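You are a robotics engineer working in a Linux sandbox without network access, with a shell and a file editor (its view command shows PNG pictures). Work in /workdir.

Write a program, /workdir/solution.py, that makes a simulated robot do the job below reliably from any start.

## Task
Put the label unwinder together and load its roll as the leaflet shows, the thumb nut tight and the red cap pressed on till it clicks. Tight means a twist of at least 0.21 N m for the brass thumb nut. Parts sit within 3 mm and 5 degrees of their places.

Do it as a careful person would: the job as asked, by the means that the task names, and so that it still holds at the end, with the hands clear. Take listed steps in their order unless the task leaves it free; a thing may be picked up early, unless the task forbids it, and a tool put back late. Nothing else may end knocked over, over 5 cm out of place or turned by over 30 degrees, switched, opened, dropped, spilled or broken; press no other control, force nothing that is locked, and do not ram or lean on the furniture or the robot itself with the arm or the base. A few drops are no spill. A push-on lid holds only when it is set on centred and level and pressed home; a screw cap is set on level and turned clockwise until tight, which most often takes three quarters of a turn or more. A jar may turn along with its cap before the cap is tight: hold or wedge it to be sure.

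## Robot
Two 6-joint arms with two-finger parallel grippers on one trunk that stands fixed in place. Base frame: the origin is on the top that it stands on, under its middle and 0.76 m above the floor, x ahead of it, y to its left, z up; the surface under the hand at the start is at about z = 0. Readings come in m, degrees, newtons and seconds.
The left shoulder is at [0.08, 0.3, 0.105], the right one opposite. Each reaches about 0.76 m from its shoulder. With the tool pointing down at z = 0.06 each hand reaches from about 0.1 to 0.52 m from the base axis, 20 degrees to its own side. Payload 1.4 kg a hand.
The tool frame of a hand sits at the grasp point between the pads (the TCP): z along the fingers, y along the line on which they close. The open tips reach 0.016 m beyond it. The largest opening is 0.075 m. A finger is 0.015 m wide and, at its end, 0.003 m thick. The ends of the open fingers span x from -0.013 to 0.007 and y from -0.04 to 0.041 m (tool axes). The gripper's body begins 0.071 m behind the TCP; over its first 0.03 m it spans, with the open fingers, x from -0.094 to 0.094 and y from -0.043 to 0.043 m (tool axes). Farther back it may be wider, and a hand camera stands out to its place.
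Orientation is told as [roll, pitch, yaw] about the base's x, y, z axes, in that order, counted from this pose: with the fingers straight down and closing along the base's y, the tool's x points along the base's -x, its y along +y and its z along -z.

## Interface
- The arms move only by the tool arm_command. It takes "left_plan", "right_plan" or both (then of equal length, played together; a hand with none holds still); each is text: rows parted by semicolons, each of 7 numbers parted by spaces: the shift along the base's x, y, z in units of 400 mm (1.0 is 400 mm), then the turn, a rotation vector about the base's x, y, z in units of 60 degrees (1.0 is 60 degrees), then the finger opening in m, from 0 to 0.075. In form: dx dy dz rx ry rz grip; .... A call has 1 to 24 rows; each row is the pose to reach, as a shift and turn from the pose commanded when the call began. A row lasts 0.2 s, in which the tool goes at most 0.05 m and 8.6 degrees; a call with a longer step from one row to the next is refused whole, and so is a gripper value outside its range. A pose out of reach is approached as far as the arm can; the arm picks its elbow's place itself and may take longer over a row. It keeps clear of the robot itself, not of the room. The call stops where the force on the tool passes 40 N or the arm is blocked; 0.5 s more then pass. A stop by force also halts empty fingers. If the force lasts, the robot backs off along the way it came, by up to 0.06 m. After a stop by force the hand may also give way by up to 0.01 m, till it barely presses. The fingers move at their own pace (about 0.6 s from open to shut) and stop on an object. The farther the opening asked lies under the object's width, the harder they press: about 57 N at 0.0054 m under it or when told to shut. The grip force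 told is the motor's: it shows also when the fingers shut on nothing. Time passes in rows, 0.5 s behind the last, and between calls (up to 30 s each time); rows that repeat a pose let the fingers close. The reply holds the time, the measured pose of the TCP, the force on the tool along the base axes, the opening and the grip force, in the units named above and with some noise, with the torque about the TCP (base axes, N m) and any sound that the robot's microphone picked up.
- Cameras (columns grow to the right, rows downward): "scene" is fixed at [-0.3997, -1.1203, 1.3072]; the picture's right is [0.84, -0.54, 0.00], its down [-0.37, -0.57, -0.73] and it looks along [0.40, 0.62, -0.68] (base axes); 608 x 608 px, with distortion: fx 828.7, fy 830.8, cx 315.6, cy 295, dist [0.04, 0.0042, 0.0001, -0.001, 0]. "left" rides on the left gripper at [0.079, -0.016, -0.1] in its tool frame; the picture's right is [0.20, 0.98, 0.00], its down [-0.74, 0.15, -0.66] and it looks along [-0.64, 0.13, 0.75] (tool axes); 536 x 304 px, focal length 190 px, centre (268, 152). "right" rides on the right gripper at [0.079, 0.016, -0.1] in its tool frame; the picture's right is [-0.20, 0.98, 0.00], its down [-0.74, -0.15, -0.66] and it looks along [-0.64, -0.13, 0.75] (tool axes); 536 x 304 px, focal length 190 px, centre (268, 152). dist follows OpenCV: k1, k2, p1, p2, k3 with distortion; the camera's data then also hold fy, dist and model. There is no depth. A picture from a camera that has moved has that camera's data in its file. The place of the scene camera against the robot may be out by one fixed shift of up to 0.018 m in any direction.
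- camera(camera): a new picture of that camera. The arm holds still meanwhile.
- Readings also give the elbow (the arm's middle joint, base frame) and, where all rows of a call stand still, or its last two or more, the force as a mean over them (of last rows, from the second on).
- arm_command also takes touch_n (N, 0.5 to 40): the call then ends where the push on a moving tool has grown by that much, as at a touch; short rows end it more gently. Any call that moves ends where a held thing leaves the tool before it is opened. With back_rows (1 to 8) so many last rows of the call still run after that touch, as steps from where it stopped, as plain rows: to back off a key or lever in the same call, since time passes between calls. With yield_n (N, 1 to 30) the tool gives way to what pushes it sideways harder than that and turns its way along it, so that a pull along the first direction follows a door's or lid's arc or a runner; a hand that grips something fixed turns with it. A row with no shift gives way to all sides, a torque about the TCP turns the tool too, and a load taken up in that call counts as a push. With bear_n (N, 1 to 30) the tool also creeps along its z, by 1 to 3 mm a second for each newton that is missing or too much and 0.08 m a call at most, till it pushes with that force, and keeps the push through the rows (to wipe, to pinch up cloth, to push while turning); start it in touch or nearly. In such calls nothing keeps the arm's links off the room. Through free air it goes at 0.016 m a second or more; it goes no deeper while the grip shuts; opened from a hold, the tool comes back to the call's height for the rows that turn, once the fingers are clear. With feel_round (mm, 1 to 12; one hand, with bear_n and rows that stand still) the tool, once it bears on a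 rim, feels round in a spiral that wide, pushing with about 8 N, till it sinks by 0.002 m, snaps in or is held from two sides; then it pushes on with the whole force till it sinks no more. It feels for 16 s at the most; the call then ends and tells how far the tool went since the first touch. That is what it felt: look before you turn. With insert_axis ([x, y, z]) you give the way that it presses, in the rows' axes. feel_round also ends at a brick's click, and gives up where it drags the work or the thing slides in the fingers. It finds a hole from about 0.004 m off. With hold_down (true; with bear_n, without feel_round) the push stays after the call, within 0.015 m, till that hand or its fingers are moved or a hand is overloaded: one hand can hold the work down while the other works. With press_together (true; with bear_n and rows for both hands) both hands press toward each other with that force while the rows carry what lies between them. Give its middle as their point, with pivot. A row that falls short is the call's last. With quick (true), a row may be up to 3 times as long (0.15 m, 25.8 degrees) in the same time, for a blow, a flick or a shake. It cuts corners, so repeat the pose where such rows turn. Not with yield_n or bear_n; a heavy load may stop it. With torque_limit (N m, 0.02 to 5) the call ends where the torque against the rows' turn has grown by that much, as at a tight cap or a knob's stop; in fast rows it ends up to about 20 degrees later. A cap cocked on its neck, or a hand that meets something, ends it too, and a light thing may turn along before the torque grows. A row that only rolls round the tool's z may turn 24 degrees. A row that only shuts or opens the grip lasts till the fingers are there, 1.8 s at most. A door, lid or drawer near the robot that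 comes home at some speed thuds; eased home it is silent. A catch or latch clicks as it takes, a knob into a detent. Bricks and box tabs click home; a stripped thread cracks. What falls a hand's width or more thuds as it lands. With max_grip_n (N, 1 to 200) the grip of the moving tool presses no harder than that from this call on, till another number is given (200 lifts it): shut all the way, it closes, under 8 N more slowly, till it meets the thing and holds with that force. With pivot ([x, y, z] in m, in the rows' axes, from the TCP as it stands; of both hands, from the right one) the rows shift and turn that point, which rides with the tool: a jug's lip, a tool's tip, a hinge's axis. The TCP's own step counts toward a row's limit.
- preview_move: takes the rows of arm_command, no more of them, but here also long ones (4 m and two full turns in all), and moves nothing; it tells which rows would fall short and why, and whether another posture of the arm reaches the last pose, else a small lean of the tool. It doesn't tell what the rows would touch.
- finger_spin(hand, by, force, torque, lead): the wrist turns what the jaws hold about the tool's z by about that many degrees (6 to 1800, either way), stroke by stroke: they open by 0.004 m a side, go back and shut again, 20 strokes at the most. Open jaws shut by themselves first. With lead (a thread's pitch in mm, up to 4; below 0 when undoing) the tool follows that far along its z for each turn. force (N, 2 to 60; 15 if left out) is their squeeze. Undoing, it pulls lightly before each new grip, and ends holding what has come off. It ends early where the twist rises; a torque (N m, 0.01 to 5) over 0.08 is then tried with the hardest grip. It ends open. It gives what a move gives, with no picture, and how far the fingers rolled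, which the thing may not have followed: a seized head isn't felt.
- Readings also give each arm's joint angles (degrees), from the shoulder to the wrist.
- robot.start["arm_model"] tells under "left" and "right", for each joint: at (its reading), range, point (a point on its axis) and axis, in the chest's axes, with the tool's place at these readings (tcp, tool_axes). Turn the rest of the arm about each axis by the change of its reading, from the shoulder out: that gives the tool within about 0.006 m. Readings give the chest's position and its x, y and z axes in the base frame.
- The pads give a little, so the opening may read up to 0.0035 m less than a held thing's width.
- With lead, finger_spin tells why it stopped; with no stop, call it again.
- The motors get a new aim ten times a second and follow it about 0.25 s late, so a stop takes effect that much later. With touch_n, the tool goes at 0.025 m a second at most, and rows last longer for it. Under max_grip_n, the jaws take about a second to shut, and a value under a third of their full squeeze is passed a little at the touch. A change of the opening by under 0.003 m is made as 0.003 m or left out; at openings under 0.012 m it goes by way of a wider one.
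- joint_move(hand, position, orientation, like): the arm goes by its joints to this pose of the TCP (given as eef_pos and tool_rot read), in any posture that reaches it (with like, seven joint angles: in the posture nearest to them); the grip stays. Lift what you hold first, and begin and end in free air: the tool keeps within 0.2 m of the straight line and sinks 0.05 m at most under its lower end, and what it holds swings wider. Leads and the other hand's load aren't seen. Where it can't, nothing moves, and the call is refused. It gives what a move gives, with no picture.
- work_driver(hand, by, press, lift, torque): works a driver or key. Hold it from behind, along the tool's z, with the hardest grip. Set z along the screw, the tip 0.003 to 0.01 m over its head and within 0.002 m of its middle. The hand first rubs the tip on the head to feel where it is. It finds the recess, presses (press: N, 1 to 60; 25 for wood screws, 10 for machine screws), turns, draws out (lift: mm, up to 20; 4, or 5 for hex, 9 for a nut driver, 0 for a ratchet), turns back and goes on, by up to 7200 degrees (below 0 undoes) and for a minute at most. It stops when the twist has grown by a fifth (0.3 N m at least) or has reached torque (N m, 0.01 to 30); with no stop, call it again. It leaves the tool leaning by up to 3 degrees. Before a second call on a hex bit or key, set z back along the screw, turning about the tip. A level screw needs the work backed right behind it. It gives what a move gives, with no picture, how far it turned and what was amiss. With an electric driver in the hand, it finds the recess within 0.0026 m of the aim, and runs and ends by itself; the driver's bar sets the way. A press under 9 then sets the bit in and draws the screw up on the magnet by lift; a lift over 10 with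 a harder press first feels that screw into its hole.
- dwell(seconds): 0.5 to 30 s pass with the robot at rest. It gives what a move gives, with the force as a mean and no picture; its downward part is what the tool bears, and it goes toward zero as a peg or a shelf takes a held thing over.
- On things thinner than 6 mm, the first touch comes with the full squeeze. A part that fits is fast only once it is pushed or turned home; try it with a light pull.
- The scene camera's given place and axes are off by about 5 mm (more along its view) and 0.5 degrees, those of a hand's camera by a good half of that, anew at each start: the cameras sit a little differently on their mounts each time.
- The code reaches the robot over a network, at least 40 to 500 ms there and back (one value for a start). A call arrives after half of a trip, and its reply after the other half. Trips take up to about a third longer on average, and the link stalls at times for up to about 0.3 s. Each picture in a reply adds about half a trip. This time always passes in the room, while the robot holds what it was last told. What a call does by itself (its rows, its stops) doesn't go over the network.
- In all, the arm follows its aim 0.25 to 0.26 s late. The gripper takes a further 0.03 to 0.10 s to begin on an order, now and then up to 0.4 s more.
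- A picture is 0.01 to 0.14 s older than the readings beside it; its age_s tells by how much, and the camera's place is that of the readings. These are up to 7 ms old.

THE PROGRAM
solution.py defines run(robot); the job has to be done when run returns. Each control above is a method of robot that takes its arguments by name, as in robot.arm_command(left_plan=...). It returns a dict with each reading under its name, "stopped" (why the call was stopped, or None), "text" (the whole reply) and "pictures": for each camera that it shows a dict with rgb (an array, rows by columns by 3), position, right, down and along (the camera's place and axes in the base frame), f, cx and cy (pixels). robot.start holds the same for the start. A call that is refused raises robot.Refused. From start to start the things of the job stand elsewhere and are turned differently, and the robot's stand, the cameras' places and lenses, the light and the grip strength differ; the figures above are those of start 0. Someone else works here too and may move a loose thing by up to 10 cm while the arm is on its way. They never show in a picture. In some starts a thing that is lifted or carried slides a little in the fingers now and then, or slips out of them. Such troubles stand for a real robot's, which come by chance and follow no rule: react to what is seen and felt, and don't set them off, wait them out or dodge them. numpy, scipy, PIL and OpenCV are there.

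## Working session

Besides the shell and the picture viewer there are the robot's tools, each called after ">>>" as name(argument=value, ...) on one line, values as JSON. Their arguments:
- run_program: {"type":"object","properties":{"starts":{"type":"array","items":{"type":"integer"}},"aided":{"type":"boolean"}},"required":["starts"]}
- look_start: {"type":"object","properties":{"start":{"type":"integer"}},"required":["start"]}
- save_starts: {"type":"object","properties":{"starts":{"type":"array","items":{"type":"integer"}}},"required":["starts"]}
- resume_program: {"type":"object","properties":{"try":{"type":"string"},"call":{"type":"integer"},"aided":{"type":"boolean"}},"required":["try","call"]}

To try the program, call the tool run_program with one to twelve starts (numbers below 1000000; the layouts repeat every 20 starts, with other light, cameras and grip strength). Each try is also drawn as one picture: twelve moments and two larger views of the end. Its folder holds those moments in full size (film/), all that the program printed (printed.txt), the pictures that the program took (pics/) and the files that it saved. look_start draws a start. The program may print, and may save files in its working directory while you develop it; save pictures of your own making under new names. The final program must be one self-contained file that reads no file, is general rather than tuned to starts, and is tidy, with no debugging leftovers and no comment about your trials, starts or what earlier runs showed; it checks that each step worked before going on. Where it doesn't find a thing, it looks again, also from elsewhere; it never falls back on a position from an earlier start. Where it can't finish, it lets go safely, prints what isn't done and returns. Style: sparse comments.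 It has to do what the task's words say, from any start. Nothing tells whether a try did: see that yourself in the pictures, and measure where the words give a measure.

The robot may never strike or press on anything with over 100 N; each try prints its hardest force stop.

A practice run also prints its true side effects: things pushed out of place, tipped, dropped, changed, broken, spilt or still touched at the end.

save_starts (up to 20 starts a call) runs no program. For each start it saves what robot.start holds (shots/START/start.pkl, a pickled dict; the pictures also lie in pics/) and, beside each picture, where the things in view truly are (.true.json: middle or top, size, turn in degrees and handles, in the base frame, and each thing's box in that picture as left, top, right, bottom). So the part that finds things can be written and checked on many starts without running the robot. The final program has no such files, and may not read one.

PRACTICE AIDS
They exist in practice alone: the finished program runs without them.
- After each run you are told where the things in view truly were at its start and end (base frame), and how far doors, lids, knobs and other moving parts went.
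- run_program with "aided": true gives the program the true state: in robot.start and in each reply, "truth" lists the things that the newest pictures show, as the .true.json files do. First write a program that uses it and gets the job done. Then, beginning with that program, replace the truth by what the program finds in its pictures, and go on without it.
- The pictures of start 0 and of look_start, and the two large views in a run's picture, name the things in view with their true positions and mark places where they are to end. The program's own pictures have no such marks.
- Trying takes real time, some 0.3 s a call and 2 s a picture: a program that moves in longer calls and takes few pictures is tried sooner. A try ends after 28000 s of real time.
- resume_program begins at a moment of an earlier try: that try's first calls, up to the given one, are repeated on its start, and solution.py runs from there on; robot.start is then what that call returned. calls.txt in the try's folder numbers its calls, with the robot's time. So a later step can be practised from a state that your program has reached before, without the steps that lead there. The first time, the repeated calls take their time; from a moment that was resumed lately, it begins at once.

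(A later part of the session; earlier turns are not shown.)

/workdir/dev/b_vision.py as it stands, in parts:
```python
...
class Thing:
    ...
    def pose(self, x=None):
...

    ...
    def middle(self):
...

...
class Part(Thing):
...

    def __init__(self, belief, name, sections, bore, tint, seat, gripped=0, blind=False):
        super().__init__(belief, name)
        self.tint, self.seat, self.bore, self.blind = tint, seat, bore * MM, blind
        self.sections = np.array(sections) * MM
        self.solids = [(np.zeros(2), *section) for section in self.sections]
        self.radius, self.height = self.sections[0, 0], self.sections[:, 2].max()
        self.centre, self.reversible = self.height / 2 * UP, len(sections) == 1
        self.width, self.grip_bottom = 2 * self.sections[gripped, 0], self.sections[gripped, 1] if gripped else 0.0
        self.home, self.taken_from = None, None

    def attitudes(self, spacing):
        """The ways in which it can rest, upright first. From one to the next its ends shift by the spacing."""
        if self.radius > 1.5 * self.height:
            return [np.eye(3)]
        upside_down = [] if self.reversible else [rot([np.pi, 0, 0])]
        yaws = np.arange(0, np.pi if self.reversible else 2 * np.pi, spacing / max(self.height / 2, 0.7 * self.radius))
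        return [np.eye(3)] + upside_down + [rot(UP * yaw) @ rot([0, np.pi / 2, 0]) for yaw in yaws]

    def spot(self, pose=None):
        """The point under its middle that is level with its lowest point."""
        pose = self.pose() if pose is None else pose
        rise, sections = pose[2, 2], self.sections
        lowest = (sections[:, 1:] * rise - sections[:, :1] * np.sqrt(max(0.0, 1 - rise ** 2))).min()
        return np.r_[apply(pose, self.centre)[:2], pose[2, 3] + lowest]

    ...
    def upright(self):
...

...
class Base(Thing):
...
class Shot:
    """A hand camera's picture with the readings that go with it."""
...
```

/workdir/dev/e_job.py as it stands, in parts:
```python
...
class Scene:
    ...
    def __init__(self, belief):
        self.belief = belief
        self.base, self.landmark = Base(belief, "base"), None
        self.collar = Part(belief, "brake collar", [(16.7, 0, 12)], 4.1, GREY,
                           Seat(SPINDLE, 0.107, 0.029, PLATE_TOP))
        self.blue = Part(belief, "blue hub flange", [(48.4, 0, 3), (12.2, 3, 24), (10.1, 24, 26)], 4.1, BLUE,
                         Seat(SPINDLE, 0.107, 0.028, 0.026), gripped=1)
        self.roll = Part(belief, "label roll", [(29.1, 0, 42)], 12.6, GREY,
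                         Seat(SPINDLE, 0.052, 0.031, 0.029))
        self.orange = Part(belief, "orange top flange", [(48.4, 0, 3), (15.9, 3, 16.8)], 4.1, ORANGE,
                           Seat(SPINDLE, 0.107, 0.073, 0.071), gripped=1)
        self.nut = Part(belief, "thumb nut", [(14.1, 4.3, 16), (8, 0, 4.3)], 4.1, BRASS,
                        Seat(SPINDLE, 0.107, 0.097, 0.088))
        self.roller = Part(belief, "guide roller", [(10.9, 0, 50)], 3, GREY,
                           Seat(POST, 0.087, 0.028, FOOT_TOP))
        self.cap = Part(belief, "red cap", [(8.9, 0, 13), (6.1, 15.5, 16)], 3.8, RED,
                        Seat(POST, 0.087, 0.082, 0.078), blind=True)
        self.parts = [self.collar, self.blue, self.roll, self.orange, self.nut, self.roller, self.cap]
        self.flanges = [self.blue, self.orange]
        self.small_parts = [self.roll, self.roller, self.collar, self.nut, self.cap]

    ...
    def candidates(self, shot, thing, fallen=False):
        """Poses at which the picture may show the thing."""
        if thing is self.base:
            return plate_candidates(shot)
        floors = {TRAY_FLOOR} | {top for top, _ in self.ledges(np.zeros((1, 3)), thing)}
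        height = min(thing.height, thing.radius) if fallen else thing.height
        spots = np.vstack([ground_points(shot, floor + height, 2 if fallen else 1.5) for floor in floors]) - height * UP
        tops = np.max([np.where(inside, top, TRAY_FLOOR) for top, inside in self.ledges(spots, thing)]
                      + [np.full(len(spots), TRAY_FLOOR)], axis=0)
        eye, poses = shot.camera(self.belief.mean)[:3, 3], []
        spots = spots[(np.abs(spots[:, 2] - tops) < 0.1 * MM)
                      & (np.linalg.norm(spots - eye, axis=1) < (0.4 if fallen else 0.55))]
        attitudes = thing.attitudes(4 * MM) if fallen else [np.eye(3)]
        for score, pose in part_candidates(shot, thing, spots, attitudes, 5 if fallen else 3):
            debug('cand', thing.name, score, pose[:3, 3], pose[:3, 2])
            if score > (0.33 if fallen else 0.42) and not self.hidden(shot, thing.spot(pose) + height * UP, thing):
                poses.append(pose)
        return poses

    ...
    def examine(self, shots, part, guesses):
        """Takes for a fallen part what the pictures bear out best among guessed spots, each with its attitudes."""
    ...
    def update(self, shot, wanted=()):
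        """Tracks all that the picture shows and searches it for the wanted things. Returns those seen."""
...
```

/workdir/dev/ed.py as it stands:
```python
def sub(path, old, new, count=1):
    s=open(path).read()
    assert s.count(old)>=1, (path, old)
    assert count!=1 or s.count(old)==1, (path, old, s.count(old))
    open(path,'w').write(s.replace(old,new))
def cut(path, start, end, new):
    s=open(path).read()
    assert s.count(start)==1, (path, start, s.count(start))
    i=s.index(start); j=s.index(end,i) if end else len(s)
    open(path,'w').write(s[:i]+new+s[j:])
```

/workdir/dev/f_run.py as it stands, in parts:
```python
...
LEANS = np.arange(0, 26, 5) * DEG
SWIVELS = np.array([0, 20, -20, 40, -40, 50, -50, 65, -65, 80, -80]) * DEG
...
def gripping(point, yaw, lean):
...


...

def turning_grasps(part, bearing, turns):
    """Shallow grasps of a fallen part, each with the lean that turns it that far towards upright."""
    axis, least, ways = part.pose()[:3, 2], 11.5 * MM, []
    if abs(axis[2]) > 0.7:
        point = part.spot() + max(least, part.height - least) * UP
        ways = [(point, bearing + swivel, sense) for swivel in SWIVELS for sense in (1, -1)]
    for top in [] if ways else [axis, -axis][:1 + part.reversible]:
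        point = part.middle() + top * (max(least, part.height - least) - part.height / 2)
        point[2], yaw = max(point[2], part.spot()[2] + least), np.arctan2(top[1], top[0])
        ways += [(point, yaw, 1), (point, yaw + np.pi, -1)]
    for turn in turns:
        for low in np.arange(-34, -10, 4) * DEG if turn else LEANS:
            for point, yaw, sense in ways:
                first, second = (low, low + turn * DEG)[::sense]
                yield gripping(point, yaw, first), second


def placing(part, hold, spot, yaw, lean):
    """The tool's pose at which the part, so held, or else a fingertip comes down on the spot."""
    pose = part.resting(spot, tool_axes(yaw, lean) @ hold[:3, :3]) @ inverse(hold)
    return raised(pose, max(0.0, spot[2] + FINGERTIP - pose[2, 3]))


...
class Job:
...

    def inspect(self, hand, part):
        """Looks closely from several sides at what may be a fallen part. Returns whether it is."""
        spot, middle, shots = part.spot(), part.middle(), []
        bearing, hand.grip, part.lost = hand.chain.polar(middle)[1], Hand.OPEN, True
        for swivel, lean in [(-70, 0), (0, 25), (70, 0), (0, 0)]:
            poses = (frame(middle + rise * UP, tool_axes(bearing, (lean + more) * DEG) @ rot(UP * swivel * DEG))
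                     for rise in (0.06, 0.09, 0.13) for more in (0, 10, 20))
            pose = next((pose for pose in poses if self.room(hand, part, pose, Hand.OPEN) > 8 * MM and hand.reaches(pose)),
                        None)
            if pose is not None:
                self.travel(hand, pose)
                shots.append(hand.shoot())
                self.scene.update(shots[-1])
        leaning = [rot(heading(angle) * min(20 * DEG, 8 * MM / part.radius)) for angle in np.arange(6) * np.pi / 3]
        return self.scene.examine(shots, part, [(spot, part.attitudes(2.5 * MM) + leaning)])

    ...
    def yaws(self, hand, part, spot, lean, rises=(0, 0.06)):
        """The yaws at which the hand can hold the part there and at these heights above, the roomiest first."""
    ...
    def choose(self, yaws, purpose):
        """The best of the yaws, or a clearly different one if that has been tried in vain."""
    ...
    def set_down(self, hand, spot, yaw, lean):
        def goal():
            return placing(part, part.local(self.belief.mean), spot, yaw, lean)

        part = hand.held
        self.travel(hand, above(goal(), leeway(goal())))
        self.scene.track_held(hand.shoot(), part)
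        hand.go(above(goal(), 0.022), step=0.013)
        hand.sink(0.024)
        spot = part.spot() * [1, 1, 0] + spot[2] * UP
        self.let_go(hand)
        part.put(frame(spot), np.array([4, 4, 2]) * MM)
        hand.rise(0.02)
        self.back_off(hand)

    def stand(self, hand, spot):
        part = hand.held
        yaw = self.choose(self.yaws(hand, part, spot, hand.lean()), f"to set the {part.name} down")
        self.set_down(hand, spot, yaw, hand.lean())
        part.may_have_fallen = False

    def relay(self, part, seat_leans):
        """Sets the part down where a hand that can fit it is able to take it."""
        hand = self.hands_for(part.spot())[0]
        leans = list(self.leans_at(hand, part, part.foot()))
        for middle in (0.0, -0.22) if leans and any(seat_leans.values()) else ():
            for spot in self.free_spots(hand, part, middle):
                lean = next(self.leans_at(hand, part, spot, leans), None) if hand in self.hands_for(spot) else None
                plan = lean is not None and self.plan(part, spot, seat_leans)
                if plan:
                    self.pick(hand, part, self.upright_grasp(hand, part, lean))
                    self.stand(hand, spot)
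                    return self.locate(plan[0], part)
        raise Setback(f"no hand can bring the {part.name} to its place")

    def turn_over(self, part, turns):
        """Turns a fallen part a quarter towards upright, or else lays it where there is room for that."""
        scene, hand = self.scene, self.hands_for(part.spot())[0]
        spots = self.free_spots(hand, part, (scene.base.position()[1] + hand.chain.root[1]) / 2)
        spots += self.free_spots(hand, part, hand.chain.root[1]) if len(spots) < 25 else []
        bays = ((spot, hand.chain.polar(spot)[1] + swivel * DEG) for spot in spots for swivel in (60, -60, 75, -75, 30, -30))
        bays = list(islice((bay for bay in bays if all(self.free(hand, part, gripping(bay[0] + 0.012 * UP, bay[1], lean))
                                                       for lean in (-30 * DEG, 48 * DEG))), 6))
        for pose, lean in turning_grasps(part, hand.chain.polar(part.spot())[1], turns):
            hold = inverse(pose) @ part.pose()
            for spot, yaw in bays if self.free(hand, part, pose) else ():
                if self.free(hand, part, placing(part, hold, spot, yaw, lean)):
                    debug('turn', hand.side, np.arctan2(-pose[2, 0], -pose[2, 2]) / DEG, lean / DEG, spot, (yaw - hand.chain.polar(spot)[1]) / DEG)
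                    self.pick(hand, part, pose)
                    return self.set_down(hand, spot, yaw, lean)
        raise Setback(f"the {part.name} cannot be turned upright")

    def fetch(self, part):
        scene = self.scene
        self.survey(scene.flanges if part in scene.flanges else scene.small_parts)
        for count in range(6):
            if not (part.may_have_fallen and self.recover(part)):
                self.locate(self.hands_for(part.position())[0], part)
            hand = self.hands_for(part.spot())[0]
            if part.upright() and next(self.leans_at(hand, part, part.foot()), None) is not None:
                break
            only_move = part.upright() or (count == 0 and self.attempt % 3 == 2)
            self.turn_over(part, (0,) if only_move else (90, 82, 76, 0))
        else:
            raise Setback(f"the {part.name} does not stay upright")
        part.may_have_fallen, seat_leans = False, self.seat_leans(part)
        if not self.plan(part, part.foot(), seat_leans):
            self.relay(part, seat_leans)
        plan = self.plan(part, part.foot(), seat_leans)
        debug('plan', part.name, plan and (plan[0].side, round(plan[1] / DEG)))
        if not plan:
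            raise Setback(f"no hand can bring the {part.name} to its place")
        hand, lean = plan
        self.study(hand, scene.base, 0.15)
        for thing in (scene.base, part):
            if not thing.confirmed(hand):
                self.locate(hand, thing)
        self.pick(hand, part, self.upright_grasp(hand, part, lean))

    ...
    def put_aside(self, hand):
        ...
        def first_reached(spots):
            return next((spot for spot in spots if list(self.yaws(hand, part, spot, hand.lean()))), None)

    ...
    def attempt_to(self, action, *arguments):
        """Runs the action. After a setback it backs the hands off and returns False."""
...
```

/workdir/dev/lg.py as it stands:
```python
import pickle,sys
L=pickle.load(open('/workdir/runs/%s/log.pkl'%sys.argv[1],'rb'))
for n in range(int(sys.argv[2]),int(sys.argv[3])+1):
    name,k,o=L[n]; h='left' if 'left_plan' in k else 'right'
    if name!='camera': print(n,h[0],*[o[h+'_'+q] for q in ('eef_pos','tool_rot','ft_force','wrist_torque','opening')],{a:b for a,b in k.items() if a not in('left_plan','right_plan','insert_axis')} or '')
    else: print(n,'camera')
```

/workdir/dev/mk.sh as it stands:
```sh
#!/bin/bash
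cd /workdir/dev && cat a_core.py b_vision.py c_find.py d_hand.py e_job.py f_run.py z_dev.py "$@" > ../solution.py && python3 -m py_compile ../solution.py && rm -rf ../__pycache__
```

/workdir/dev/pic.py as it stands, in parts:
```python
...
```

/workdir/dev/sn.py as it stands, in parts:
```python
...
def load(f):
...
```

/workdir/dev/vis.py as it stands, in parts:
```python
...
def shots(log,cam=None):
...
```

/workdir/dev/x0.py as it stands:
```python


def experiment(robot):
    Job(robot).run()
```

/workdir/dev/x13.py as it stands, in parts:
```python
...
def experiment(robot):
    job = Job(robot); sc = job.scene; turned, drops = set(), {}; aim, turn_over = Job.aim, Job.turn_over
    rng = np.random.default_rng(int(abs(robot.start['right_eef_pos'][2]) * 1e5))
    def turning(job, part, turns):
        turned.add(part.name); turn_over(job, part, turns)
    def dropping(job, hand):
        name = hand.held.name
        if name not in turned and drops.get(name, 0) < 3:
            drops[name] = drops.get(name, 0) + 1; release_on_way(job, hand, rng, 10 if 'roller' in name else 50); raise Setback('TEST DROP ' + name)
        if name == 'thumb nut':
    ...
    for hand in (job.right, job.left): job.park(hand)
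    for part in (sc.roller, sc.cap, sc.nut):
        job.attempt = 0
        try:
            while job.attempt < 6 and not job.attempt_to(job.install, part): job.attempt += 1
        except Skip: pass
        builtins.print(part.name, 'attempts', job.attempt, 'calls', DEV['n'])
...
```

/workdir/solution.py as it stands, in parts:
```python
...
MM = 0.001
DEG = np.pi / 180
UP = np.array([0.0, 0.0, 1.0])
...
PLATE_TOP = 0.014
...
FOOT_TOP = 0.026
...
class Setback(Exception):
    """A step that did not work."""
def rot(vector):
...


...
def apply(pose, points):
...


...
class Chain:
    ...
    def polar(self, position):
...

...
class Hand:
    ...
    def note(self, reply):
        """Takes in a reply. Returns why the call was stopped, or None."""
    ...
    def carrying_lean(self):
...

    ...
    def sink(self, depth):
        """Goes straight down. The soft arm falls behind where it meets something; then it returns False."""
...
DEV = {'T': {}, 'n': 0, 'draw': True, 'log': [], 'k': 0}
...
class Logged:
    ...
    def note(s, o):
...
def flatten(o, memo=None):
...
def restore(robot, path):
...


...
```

View /workdir/runs/025_start2/film.png

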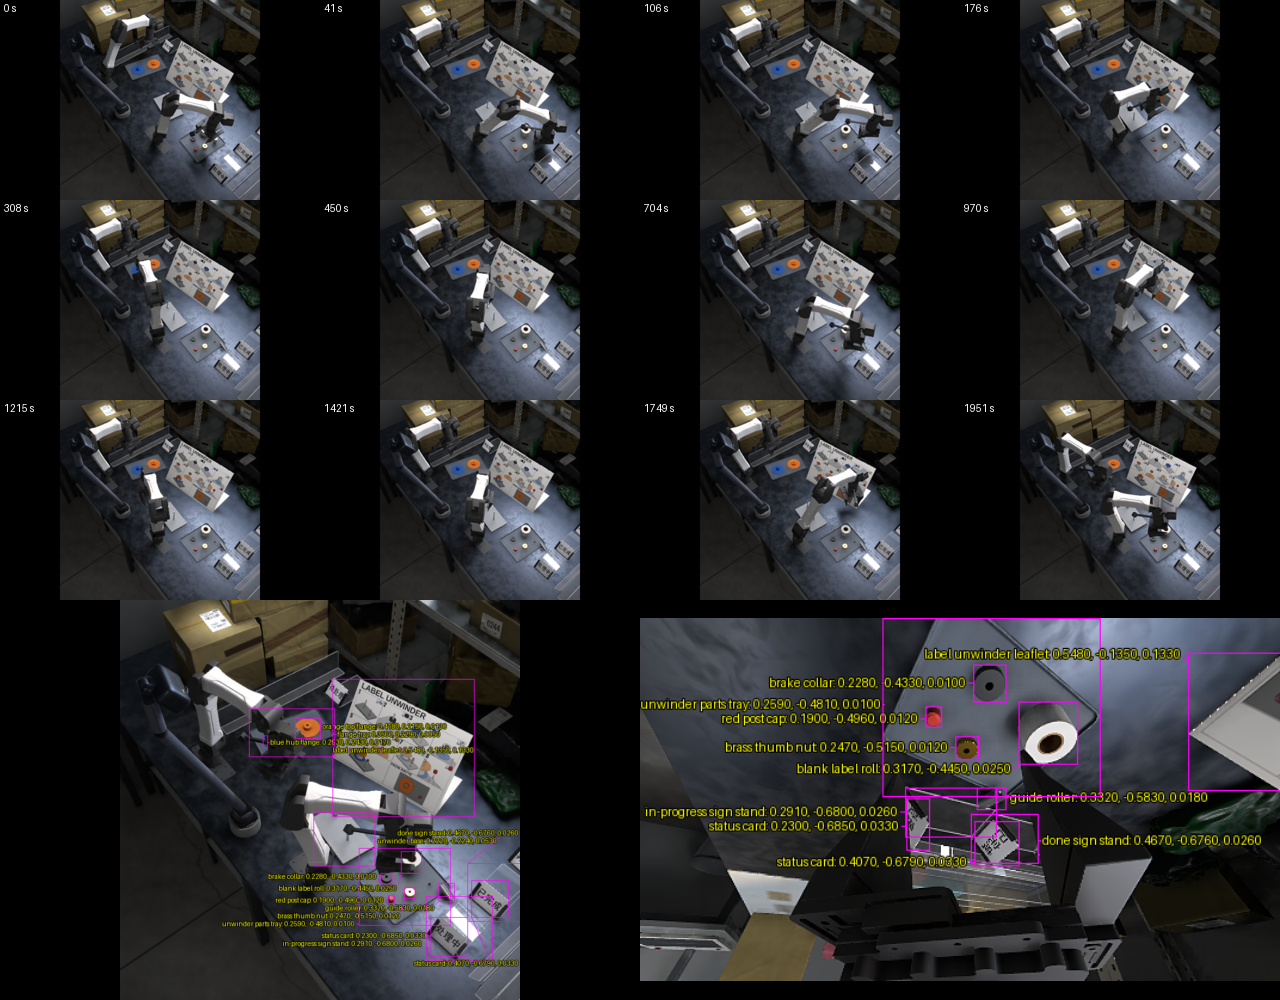

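```bash
cd /workdir/dev; awk '/^#6[4-9] |^#[7-9][0-9] |^#10[0-9] /' /workdir/runs/025_start2/debug.txt | grep -v " track " | sed -E 's/ +/ /g' | cut -c1-140 | head -70; grep -n "heard" /workdir/runs/025_start2/debug.txt | cut -c1-150; python3 pic.py 025_start2 76 78 80 84
```

```text
#65 grasp miss (tool) [ 0.5 -1.2 0.3] [ 0.2 -0. 0.3] F [-0.8 0.6 -0.5]
#66 arm_command {'max_grip_n': 30} t 103.9 F [-0.1, -0.2, 0.6] M [-0.01, 0.01, 0.03] op 0.0207 29.2 STOP None []
#67 held guide roller [-2.1 0. 31.2] dx [ 0.9 0. -0.7] [ 0. 0.6 -0. ] op 0.0207 29.2 F [-0.1 -0.2 0.6]
#69 held guide roller [-2.5 -0.1 31.6] dx [ 1.4 -0.1 -1.1] [-0.1 0.6 0. ] op 0.0207 30.4 F [-1.9 1.9 -1.8]
#73 arm_command {} t 112.0 F [0.7, -0.2, 0.0] M [-0.09, -0.07, -0.03] op 0.0749 0.1 STOP None ['heard: thud']
#76 cand guide roller 0.47 [ 0.441 -0.317 0.015] [ 0.15 -0.989 0. ]
#76 cand guide roller 0.46 [ 0.325 -0.437 0.015] [-0.543 -0.84 0. ]
#76 cand guide roller 0.44 [ 0.315 -0.416 0.015] [ 0.059 -0.998 0. ]
#76 cand guide roller 0.43 [ 0.281 -0.416 0.015] [-0.253 -0.968 0. ]
#76 cand guide roller 0.43 [ 0.328 -0.568 0.015] [-0.186 -0.982 0. ]
#76 examine guide roller 0.00 [ 324.1 -532.4 25. ] [0. 0. 1.] true ([0.332, -0.583, 0.018], 109)
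#78 cand guide roller 0.52 [ 0.301 -0.444 0.004] [0. 0. 1.]
#78 cand guide roller 0.47 [ 0.322 -0.57 0.015] [-0.019 -1. 0. ]
#78 cand guide roller 0.47 [ 0.322 -0.455 0.015] [-0.999 0.052 0. ]
#78 cand guide roller 0.43 [ 0.304 -0.4 0.015] [ 0.05 -0.999 0. ]
#78 cand guide roller 0.42 [ 0.34 -0.402 0.015] [ 0.037 -0.999 0. ]
#78 examine guide roller 0.00 [ 324.1 -532.4 25. ] [0. 0. 1.] true ([0.332, -0.583, 0.018], 109)
#80 cand guide roller 0.56 [ 0.244 -0.763 0.015] [-0.999 0.045 0. ]
#80 cand guide roller 0.48 [ 0.316 -0.426 0.015] [ 0.178 -0.984 0. ]
#80 cand guide roller 0.47 [ 0.302 -0.413 0.015] [ 0.454 -0.891 0. ]
#80 cand guide roller 0.44 [ 0.26 -0.444 0.015] [ 0.684 -0.729 0. ]
#80 cand guide roller 0.43 [ 0.3 -0.76 0.015] [-1. 0.016 0. ]
#80 way 1.23 [ 244. -767.3 11.6] [-1. 0.04 0.04]
#80 examine guide roller 1.43 [ 219.1 -766.2 12.7] [-1. 0.04 0.04] true ([0.332, -0.583, 0.018], 109)
#91 examine guide roller 0.00 [ 219.1 -766.2 12.7] [-1. 0.04 0.04] true ([0.332, -0.583, 0.018], 109)
#93 cand guide roller 0.53 [ 0.291 -0.419 0.015] [-0.47 -0.883 0. ]
#93 cand guide roller 0.5 [ 0.213 -0.394 0.015] [-0.124 -0.992 0. ]
#93 cand guide roller 0.45 [ 0.453 -0.315 0.015] [ 0.17 -0.985 0. ]
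#93 cand guide roller 0.45 [ 0.196 -0.392 0.015] [-0.308 -0.951 0. ]
#93 cand guide roller 0.44 [ 0.234 -0.394 0.015] [ 0.133 -0.991 0. ]
#93 examine guide roller 0.00 [ 218.9 -766.2 12.7] [-1. 0.04 0.04] true ([0.332, -0.583, 0.018], 109)
#95 cand guide roller 0.47 [ 0.284 -0.745 0.015] [-0.984 -0.18 0. ]
#95 cand guide roller 0.44 [ 0.304 -0.451 0.004] [0. 0. 1.]
#95 cand guide roller 0.41 [ 0.3 -0.477 0.015] [-0.35 -0.937 0. ]
#95 cand guide roller 0.39 [ 0.282 -0.767 0.015] [-0.989 0.146 0. ]
#95 cand guide roller 0.39 [ 0.324 -0.568 0.015] [-0.196 -0.981 0. ]
#95 examine guide roller 0.00 [ 218.7 -766. 12.7] [-1. 0.04 0.04] true ([0.332, -0.583, 0.018], 109)
#97 cand guide roller 0.51 [ 0.183 -0.494 0.015] [-0.998 0.059 0. ]
#97 cand guide roller 0.5 [ 0.199 -0.323 0.015] [-0.058 -0.998 0. ]
#97 cand guide roller 0.48 [ 0.294 -0.423 0.015] [-0.707 -0.707 0. ]
#97 cand guide roller 0.48 [ 0.446 -0.319 0.015] [ 0.047 -0.999 0. ]
#97 cand guide roller 0.48 [ 0.183 -0.321 0.015] [-0.279 -0.96 0. ]
#97 examine guide roller 0.00 [ 218.4 -766.3 13.1] [-1. 0.04 0.04] true ([0.332, -0.583, 0.018], 109)
#99 cand guide roller 0.53 [ 0.342 -0.453 0.015] [-0.565 -0.825 0. ]
#99 cand guide roller 0.53 [ 0.342 -0.432 0.015] [-0.356 -0.935 0. ]
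#99 cand guide roller 0.48 [ 0.184 -0.493 0.015] [-1. -0.013 0. ]
#99 cand guide roller 0.47 [ 0.298 -0.423 0.015] [-0.57 -0.821 0. ]
#99 cand guide roller 0.42 [ 0.318 -0.572 0.015] [-0.827 -0.563 0. ]
#99 examine guide roller 0.00 [ 218.5 -766.5 13.1] [-1. 0.04 0.04] true ([0.332, -0.583, 0.018], 109)
#102 cand guide roller 0.51 [ 0.349 -0.445 0.015] [-0.567 -0.824 0. ]
#102 cand guide roller 0.5 [ 0.315 -0.428 0.015] [-0.826 -0.564 0. ]
#102 cand guide roller 0.47 [ 0.343 -0.471 0.015] [-0.916 -0.402 0. ]
#102 cand guide roller 0.46 [ 0.295 -0.425 0.015] [-0.764 -0.645 0. ]
#102 cand guide roller 0.43 [ 0.359 -0.462 0.015] [-0.806 -0.592 0. ]
#102 examine guide roller 0.00 [ 218.5 -766.5 13.2] [-1. 0.04 0.04] true ([0.332, -0.583, 0.018], 109)
#104 cand guide roller 0.52 [ 0.339 -0.426 0.015] [-0.185 -0.983 0. ]
#104 cand guide roller 0.51 [ 0.302 -0.421 0.015] [-0.384 -0.923 0. ]
#104 cand guide roller 0.51 [ 0.34 -0.443 0.015] [-0.402 -0.916 0. ]
#104 cand guide roller 0.46 [ 0.269 -0.416 0.015] [-0.118 -0.993 0. ]
#104 cand guide roller 0.4 [ 0.183 -0.492 0.015] [-0.999 -0.045 0. ]
#104 examine guide roller 0.00 [ 218.6 -766.5 13.1] [-1. 0.04 0.04] true ([0.332, -0.583, 0.018], 109)
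#106 cand guide roller 0.45 [ 0.244 -0.272 0.025] [-0.105 -0.994 0. ]
#106 cand guide roller 0.4 [ 0.158 -0.135 0.025] [ 0.982 -0.189 0. ]
#106 cand guide roller 0.4 [ 0.251 -0.214 0.025] [-0.186 -0.983 0. ]
#106 cand guide roller 0.36 [ 0.363 -0.396 0.015] [-0.808 -0.589 0. ]
#106 cand guide roller 0.33 [ 0.151 -0.182 0.025] [ 0.984 -0.18 0. ]
#106 examine guide roller 0.00 [ 218.5 -766.5 13.1] [-1. 0.04 0.04] true ([0.332, -0.583, 0.018], 109)
#108 cand guide roller 0.44 [-0.067 0.056 0.015] [0.831 0.556 0. ]
#108 cand guide roller 0.41 [-0.054 -0.023 0.015] [0.783 0.622 0. ]
#108 cand guide roller 0.39 [-0.073 0.029 0.015] [0.986 0.167 0. ]
64:#42 arm_command {} t 53.2 F [-0.1, -0.7, -1.2] M [-0.12, -0.19, 0.0] op 0.0749 0.1 STOP None ['heard: thud']
107:#73 arm_command {} t 112.0 F [0.7, -0.2, 0.0] M [-0.09, -0.07, -0.03] op 0.0749 0.1 STOP None ['heard: thud']
```

View /tmp/pic.png

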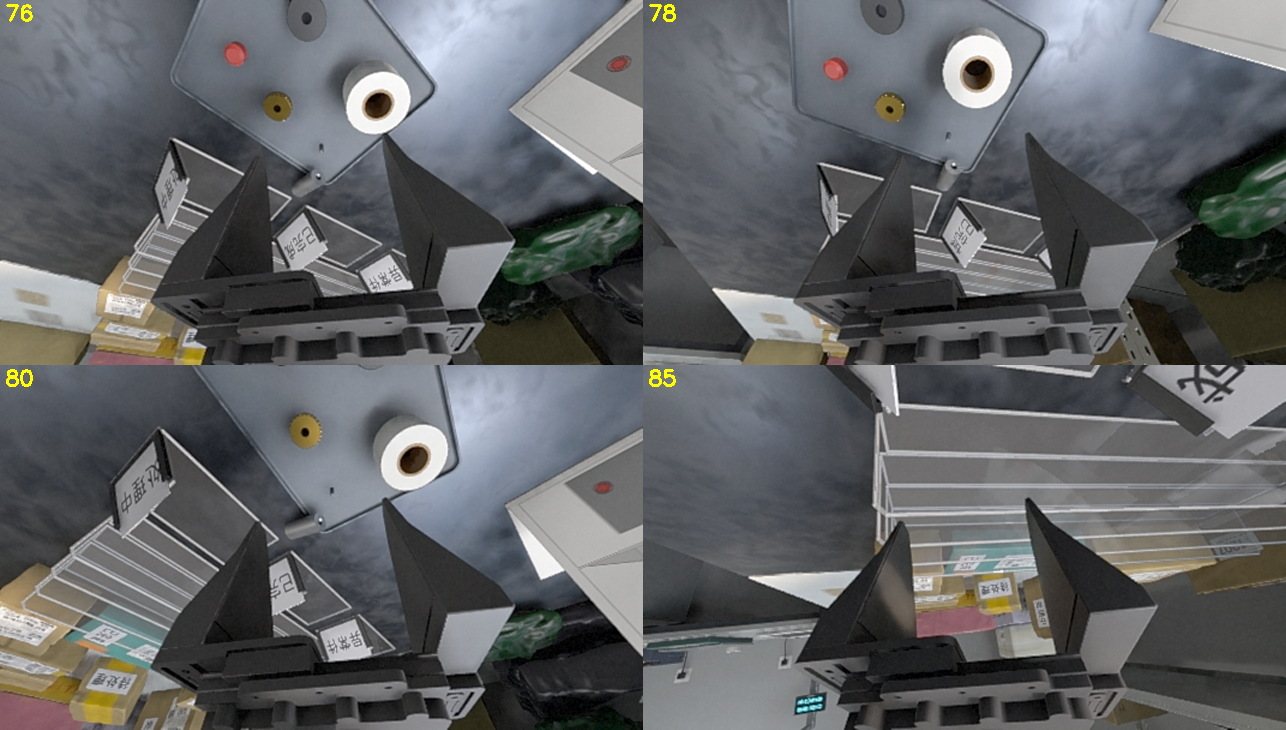

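```bash
cd /workdir/dev; python3 lg.py 025_start7 402 414 | cut -c1-200; python3 lg.py 025_start7 429 438 | cut -c1-200; python3 pic.py 025_start16 231 233 235 237
```

```text
402 camera
403 r [0.2851, -0.2712, 0.1423] [1.2, 0.9, -113.6] [-1.9, 0.7, -2.7] [-0.02, -0.01, 0.02] 0.0276 
404 camera
405 r [0.2086, -0.1302, 0.1519] [1.6, -3.7, 47.2] [-0.7, -1.7, -2.5] [0.01, 0.01, 0.02] 0.0276 
406 r [0.1796, -0.1636, 0.1406] [3.0, -24.7, 15.9] [0.1, -0.1, 0.4] [0.0, 0.03, -0.02] 0.0276 
407 camera
408 r [0.1745, -0.163, 0.0552] [4.9, -44.3, 13.7] [0.7, -0.2, 1.9] [-0.14, 0.44, 0.09] 0.0276 
409 r [0.1745, -0.163, 0.0552] [4.9, -44.3, 13.7] [0.0, -0.7, 2.6] [-0.14, 0.44, 0.04] 0.0276 
410 r [0.1745, -0.163, 0.0552] [4.9, -44.3, 13.7] [0.5, 0.0, 2.6] [-0.17, 0.45, 0.03] 0.0276 
411 r [0.1745, -0.163, 0.0552] [4.9, -44.3, 13.7] [0.2, 0.4, 3.7] [-0.12, 0.49, 0.05] 0.0276 
412 r [0.1742, -0.1625, 0.0548] [4.4, -44.2, 14.3] [-0.4, -1.2, 6.7] [-0.26, 0.9, 0.13] 0.0498 
413 r [0.1755, -0.1606, 0.0749] [5.0, -44.8, 13.8] [0.6, 0.0, -0.7] [0.02, 0.01, -0.01] 0.0498 
414 r [0.1783, -0.1642, 0.1551] [3.6, -34.0, 14.6] [-0.6, 0.6, 1.4] [-0.02, -0.01, -0.01] 0.0498 
429 r [0.1234, -0.1841, 0.1394] [1.2, -1.4, 79.5] [0.8, 0.9, 1.5] [0.0, 0.0, 0.0] 0.0498 
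430 camera
431 r [0.118, -0.1804, 0.044] [1.7, 31.6, 81.4] [1.0, 1.5, -0.5] [0.0, 0.07, -0.01] 0.0498 
432 r [0.1199, -0.1807, 0.0428] [0.7, 31.7, 80.3] [-1.5, -2.7, 0.4] [0.03, -0.01, 0.02] 0.0498 
433 camera
434 r [0.1207, -0.1773, 0.0335] [0.8, 31.6, 80.4] [0.2, 0.7, 0.1] [-0.05, 0.03, 0.0] 0.0498 
435 r [0.1205, -0.1772, 0.0331] [1.0, 31.5, 80.7] [0.1, 1.5, 1.0] [0.04, -0.02, -0.02] 0.0498 
436 r [0.1206, -0.1783, 0.0322] [1.3, 32.0, 80.8] [-0.4, 1.8, 2.0] [0.09, -0.02, -0.01] 0.0498 
437 r [0.1206, -0.1778, 0.0259] [1.3, 31.6, 80.7] [-0.4, 0.9, 1.8] [0.04, 0.01, -0.02] 0.0498 
438 r [0.1211, -0.177, 0.0244] [1.3, 31.4, 80.8] [0.1, 0.5, 2.0] [-0.05, 0.03, -0.03] 0.0498 
```

View /tmp/pic.png

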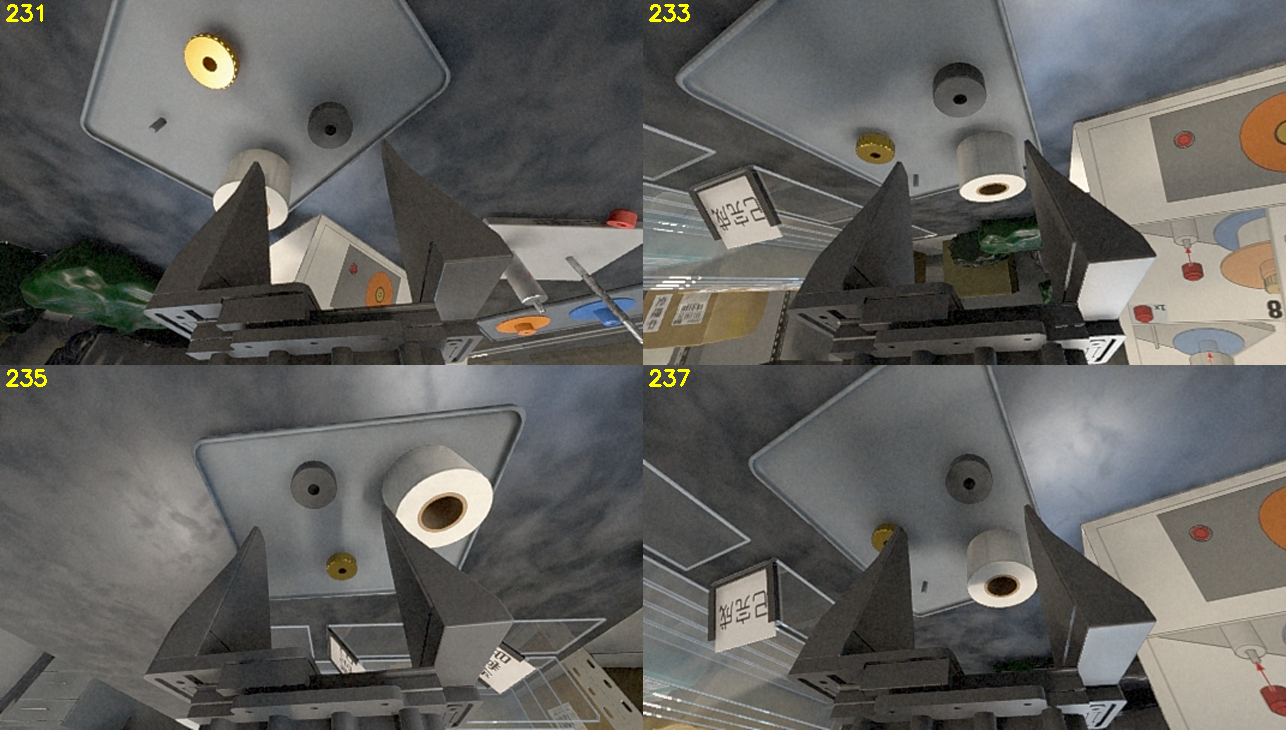

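```bash
cd /workdir/dev; cp ../solution.py /tmp/sol025.py; cat > /tmp/mkstate.py <<'EOF'
# replays 025 runs with their build and saves the job with the shots of a recover call
import sys, os, pickle, cv2, glob
run,first,last=sys.argv[1],int(sys.argv[2]),int(sys.argv[3])
log=pickle.load(open(f'/workdir/runs/{run}/log.pkl','rb'))
pics=sorted((f for f in glob.glob(f'/workdir/runs/{run}/pics/*.png') if not os.path.basename(f).startswith('000')),key=lambda f:int(os.path.basename(f).split('_')[0]))
os.makedirs('/tmp/rp'+run,exist_ok=True); os.chdir('/tmp/rp'+run); folder=run
class Done(BaseException): pass
class Fake:
    start=log[0][2]; n=0; p=0
    class Refused(Exception): pass
    def __getattr__(s,name):
        def call(**k):
            s.n+=1
            if s.n>first or log[s.n][0]!=name: print('stop at',s.n,name); raise Done
            o=log[s.n][2]
            if name=='camera':
                o['pictures'][k['camera']]['rgb']=cv2.imread(pics[s.p])[:,:,::-1]; s.p+=1
            return o
        return call
exec(open('/tmp/sol025.py').read())
DEV['draw']=False
jobs=[]; init=Job.__init__
def i2(s,r): init(s,r); jobs.append(s)
Job.__init__=i2
try: experiment(Logged(Fake()))
except Done: pass
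builtins.print(DEV['n'])
pickle.dump((DEV['n'],flatten(jobs[0])),open(f'/workdir/runs/{folder}/state_{first}.pkl','wb'))
EOF
(python3 /tmp/mkstate.py 025_start2 74 0 &  python3 /tmp/mkstate.py 025_start16 226 0; wait); grep -n -m3 -A2 "TEST DROP red" /workdir/runs/025_start16/debug.txt | cut -c1-100
python3 - <<'EOF'
from ed import *
cut('b_vision.py','    def attitudes(self, spacing):','    def spot(self','''    def attitudes(self, spacing):
        """The ways in which it can rest, upright first. From one to the next its ends shift by the spacing."""
        ways, step = [np.eye(3)], spacing / max(self.height / 2, 0.7 * self.radius)
        for tilt in self.tilts:
            span = step if tilt == 180 else np.pi if tilt == 90 and self.reversible else 2 * np.pi
            ways += [rot(UP * yaw) @ rot([0, tilt * DEG, 0]) for yaw in np.arange(0, span, step)]
        return ways

''')
sub('b_vision.py','seat, gripped=0, blind=False):','seat, tilts=(), gripped=0, blind=False):')
sub('b_vision.py','self.tint, self.seat, self.bore, self.blind = tint, seat, bore * MM, blind','self.tint, self.seat, self.tilts, self.bore, self.blind = tint, seat, tilts, bore * MM, blind')
sub('e_job.py','0.029, PLATE_TOP))','0.029, PLATE_TOP), tilts=[90])')
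sub('e_job.py','0.031, 0.029))','0.031, 0.029), tilts=[90])')
sub('e_job.py','0.097, 0.088))','0.097, 0.088), tilts=[180, 90])')
sub('e_job.py','0.028, FOOT_TOP))','0.028, FOOT_TOP), tilts=[90, 72])')
sub('e_job.py','0.082, 0.078), blind=True)','0.082, 0.078), tilts=[180, 90, 135], blind=True)')
sub('e_job.py','5 if fallen else 3','8 if fallen else 3')
cut('f_run.py','def turning_grasps(','def placing(','''def turning_grasps(part, bearing, shares):
    """Shallow grasps of a fallen part, each with the lean that gives it a share of its next turn towards upright."""
    axis, least, ways = part.pose()[:3, 2], 11.5 * MM, []
    if abs(axis[2]) > 0.9:
        point = part.spot() + max(least, part.height - least) * UP
        ways = [(point, bearing + swivel, sense * np.pi / 2) for swivel in SWIVELS for sense in (1, -1)]
    for top in [] if ways else [top for top in (axis, -axis) if top[2] > -0.2] if part.reversible else [axis]:
        point = part.middle() + top * (max(least, part.height - least) - part.height / 2)
        point[2], yaw, tilt = max(point[2], part.spot()[2] + least), np.arctan2(top[1], top[0]), np.arccos(top[2])
        turn = min(tilt, np.pi / 2) if tilt < 105 * DEG else tilt - np.pi / 2
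        ways += [(point, yaw, turn), (point, yaw + np.pi, -turn)]
    for share in shares:
        for low in np.arange(-34, 0, 4) * DEG if share else LEANS:
            for point, yaw, turn in ways:
                first, second = (low, low + share * abs(turn))[::1 if turn > 0 else -1]
                yield gripping(point, yaw, first), second


''')
sub('f_run.py','def turn_over(self, part, turns):','def turn_over(self, part, shares):')
sub('f_run.py','[1], turns):','[1], shares):')
sub('f_run.py','(90, 82, 76, 0)','(1, 0.91, 0.84, 0)')
sub('f_run.py','''        bays = ((spot, hand.chain.polar(spot)[1] + swivel * DEG) for spot in spots for swivel in (60, -60, 75, -75, 30, -30))
''','''        bays = ((spot, hand.chain.polar(spot)[1] + swivel * DEG) for spot in spots if hand.chain.polar(spot)[0] > 0.185
                for swivel in (60, -60, 75, -75, 45, -45))
''')
sub('f_run.py','''        hand.sink(0.024)
''','''        hand.sink(0.024)
        if hand.pose()[2, 3] > goal()[2, 3] + 0.015:
            raise Setback(f"the {part.name} could not be set down")
''')
cut('f_run.py','    def stand(self, hand, spot):','    def relay(','''    def stand(self, hand, spot):
        part, lean = hand.held, hand.carrying_lean()
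        aslant = abs(lean - hand.lean()) > 8 * DEG
        self.set_down(hand, spot, self.choose(self.yaws(hand, part, spot, lean), f"to set the {part.name} down"), lean)
        part.may_have_fallen = aslant

''')
sub('f_run.py','if list(self.yaws(hand, part, spot, hand.lean()))), None)','if list(self.yaws(hand, part, spot, hand.carrying_lean()))), None)')
sub('f_run.py','''        for swivel, lean in [(-70, 0), (0, 25), (70, 0), (0, 0)]:
''','''        rises = (0.06, 0.09, 0.13) if self.in_work_area(spot) else (0.13,)
        for swivel, lean in [(-70, 0), (0, 25), (70, 0), (0, 0)]:
''')
sub('f_run.py','for rise in (0.06, 0.09, 0.13) for more','for rise in rises for more')
sub('f_run.py','''    def inspect(self, hand, part):''','''    def in_work_area(self, place):
        """Whether the place lies in the strip of the trays and the base; beyond it, unknown things stand."""
        marks = [part.home for part in self.scene.parts if part.home is not None]
        across = np.vstack(marks + [apply(self.scene.base.pose(), Base.corners)])[:, 1]
        return across.min() - 0.06 < place[1] < across.max() + 0.06

    def inspect(self, hand, part):''')
EOF
./mk.sh x0.py
cat > t32.py <<'EOF'
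# usage: t32.py run state part last; runs the fallen search on the logged pictures
import sys, os, pickle, cv2, glob
folder, cp, name, last = sys.argv[1:5]
log=pickle.load(open(f'/workdir/runs/{folder}/log.pkl','rb'))
pics=sorted((f for f in glob.glob(f'/workdir/runs/{folder}/pics/*.png') if not os.path.basename(f).startswith('000')),key=lambda f:int(os.path.basename(f).split('_')[0]))
os.makedirs('/tmp/rp',exist_ok=True); os.chdir('/tmp/rp')
exec(open('/workdir/solution.py').read())
DEV['draw']=False
def print(*a):
    if a[1] in('examine','way') or (a[1]=='cand' and len(sys.argv)>5): builtins.print(*a)
job=restore(None, f'/workdir/runs/{folder}/state_{cp}.pkl'); sc=job.scene; part=getattr(sc,name); shots=[]
p=sum(1 for e in log[1:DEV['n']+1] if e[0]=='camera')
for n in range(DEV['n']+1,int(last)+1):
    DEV['n']=n; kind,k,o=log[n]
    for t in o.get('truth') or []: DEV['T'][t['name']] = t
    if kind=='arm_command': (job.left if 'left_plan' in k else job.right).note(o)
    elif kind=='camera':
        h=getattr(job,k['camera']); pic=o['pictures'][h.side]; pic['rgb']=cv2.imread(pics[p])[:,:,::-1]; p+=1
        shots.append(Shot(pic,h)); sc.update(shots[-1]); t0=time.time()
        guesses=[(part.spot(pose),[pose[:3,:3]]) for pose in sc.candidates(shots[-1],part,fallen=True)]; t1=time.time()
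        sc.examine(shots,part,guesses); part.lost=True; builtins.print('   time %.0f %.0f'%(t1-t0,time.time()-t1))
EOF
(python3 t32.py 025_start2 74 roller 80 > /tmp/o1 2>&1 & python3 t32.py 025_start16 226 cap 256 > /tmp/o2 2>&1; wait); cat /tmp/o1 /tmp/o2 | sed -E 's/ +/ /g'
```

```text
74
guide roller attempts 2 calls 202
226
289:Setback: TEST DROP red cap.
290-#223 track base OK sup 1.00 sh 0.66 su 1.7 re 2.5 [321.7 -43.8   0. ] true [0.337, -0.051, 0.053
291-#223 cand red cap 0.42 [ 0.236 -0.068  0.004] [0. 0. 1.]
#76 examine guide roller 0.00 [ 324.1 -532.4 25. ] [0. 0. 1.] true ([0.332, -0.583, 0.018], 109)
 time 13 0
#78 examine guide roller 1.57 [ 319.8 -585.2 22.2] [0.02 0.95 0.3 ] true ([0.332, -0.583, 0.018], 109)
 time 12 3
#80 examine guide roller 1.46 [ 321.9 -585.6 19.8] [0.02 0.95 0.3 ] true ([0.332, -0.583, 0.018], 109)
 time 14 3
#227 examine red cap 0.00 [ 293.4 -264.1 8. ] [0. 0. 1.] true ([0.256, -0.07, 0.01], 135)
 time 6 0
#229 examine red cap 1.60 [241.4 -62.2 9.5] [-0.71 -0.12 -0.69] true ([0.256, -0.07, 0.01], 135)
 time 5 3
#231 examine red cap 1.43 [ 299.6 -119.8 11.2] [-0.48 -0.47 -0.74] true ([0.256, -0.07, 0.01], 135)
 time 8 5
#233 examine red cap 1.30 [ 375.2 -638.5 13.7] [-0.81 0.09 -0.58] true ([0.256, -0.07, 0.01], 135)
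 time 6 6
#235 examine red cap 0.00 [ 375.1 -638.9 13.6] [-0.81 0.09 -0.58] true ([0.256, -0.07, 0.01], 135)
 time 9 1
#237 examine red cap 0.00 [ 375.2 -638.7 13.4] [-0.81 0.09 -0.58] true ([0.256, -0.07, 0.01], 135)
 time 7 3
#239 examine red cap 1.37 [241.2 -64.6 12. ] [-0.72 -0.08 -0.69] true ([0.256, -0.07, 0.01], 135)
 time 7 3
#241 examine red cap 1.36 [ 313.5 -126.5 5.4] [-0.5 -0.49 -0.71] true ([0.256, -0.07, 0.01], 135)
 time 5 6
#243 examine red cap 1.59 [241.3 -64.7 11.9] [-0.71 -0.06 -0.7 ] true ([0.256, -0.07, 0.01], 135)
 time 7 5
#246 examine red cap 0.00 [241.3 -64.7 11.9] [-0.71 -0.06 -0.7 ] true ([0.256, -0.07, 0.01], 135)
 time 6 5
#249 examine red cap 1.28 [508. 65.3 19.6] [-0.57 0.16 -0.8 ] true ([0.256, -0.07, 0.01], 135)
 time 7 5
#251 examine red cap 0.00 [508.1 65.3 19.2] [-0.57 0.16 -0.8 ] true ([0.256, -0.07, 0.01], 135)
 time 8 5
#253 examine red cap 0.00 [508.1 65.3 19.2] [-0.57 0.16 -0.8 ] true ([0.256, -0.07, 0.01], 135)
 time 5 5
#255 examine red cap 1.64 [239.2 -65. 11.3] [-0.71 -0.1 -0.7 ] true ([0.256, -0.07, 0.01], 135)
 time 5 6
```

```bash
cd /workdir/dev; python3 - <<'EOF'
from ed import *
cut('f_run.py','    axis, least, ways = part.pose()','    for share in shares:','''    axis, least, ways = part.pose()[:3, 2], 11.5 * MM, []
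    if abs(axis[2]) > 0.9:
        point = part.spot() + max(least, part.height - least) * UP
        ways = [(point, bearing + swivel, sense * np.pi / 2) for swivel in SWIVELS for sense in (1, -1)]
    else:
        for top in [top for top in (axis, -axis) if top[2] > -0.2] if part.reversible else [axis]:
            point = part.middle() + top * (max(least, part.height - least) - part.height / 2)
            point[2] = max(point[2], part.spot()[2] + least)
            yaw, tilt = np.arctan2(top[1], top[0]), np.arccos(top[2])
            turn = min(tilt, np.pi / 2) if tilt < 105 * DEG else tilt - np.pi / 2
            ways += [(point, yaw, turn), (point, yaw + np.pi, -turn)]
''')
sub('x13.py','''            while job.attempt < 6 and not job.attempt_to(job.install, part): job.attempt += 1
''','''            n0 = DEV['n']
            while job.attempt < 6 and not job.attempt_to(job.install, part): job.attempt = 6 if DEV['n'] - n0 > 220 else job.attempt + 1
''')
sub('x13.py',"10 if 'roller' in name else 50","10 if 'roller' in name else 35")
sub('x13.py',"for part in (sc.roller, sc.cap, sc.nut):","for part in (sc.roller, sc.cap):")
EOF
./mk.sh x13.py
```

```text
(no output)
```

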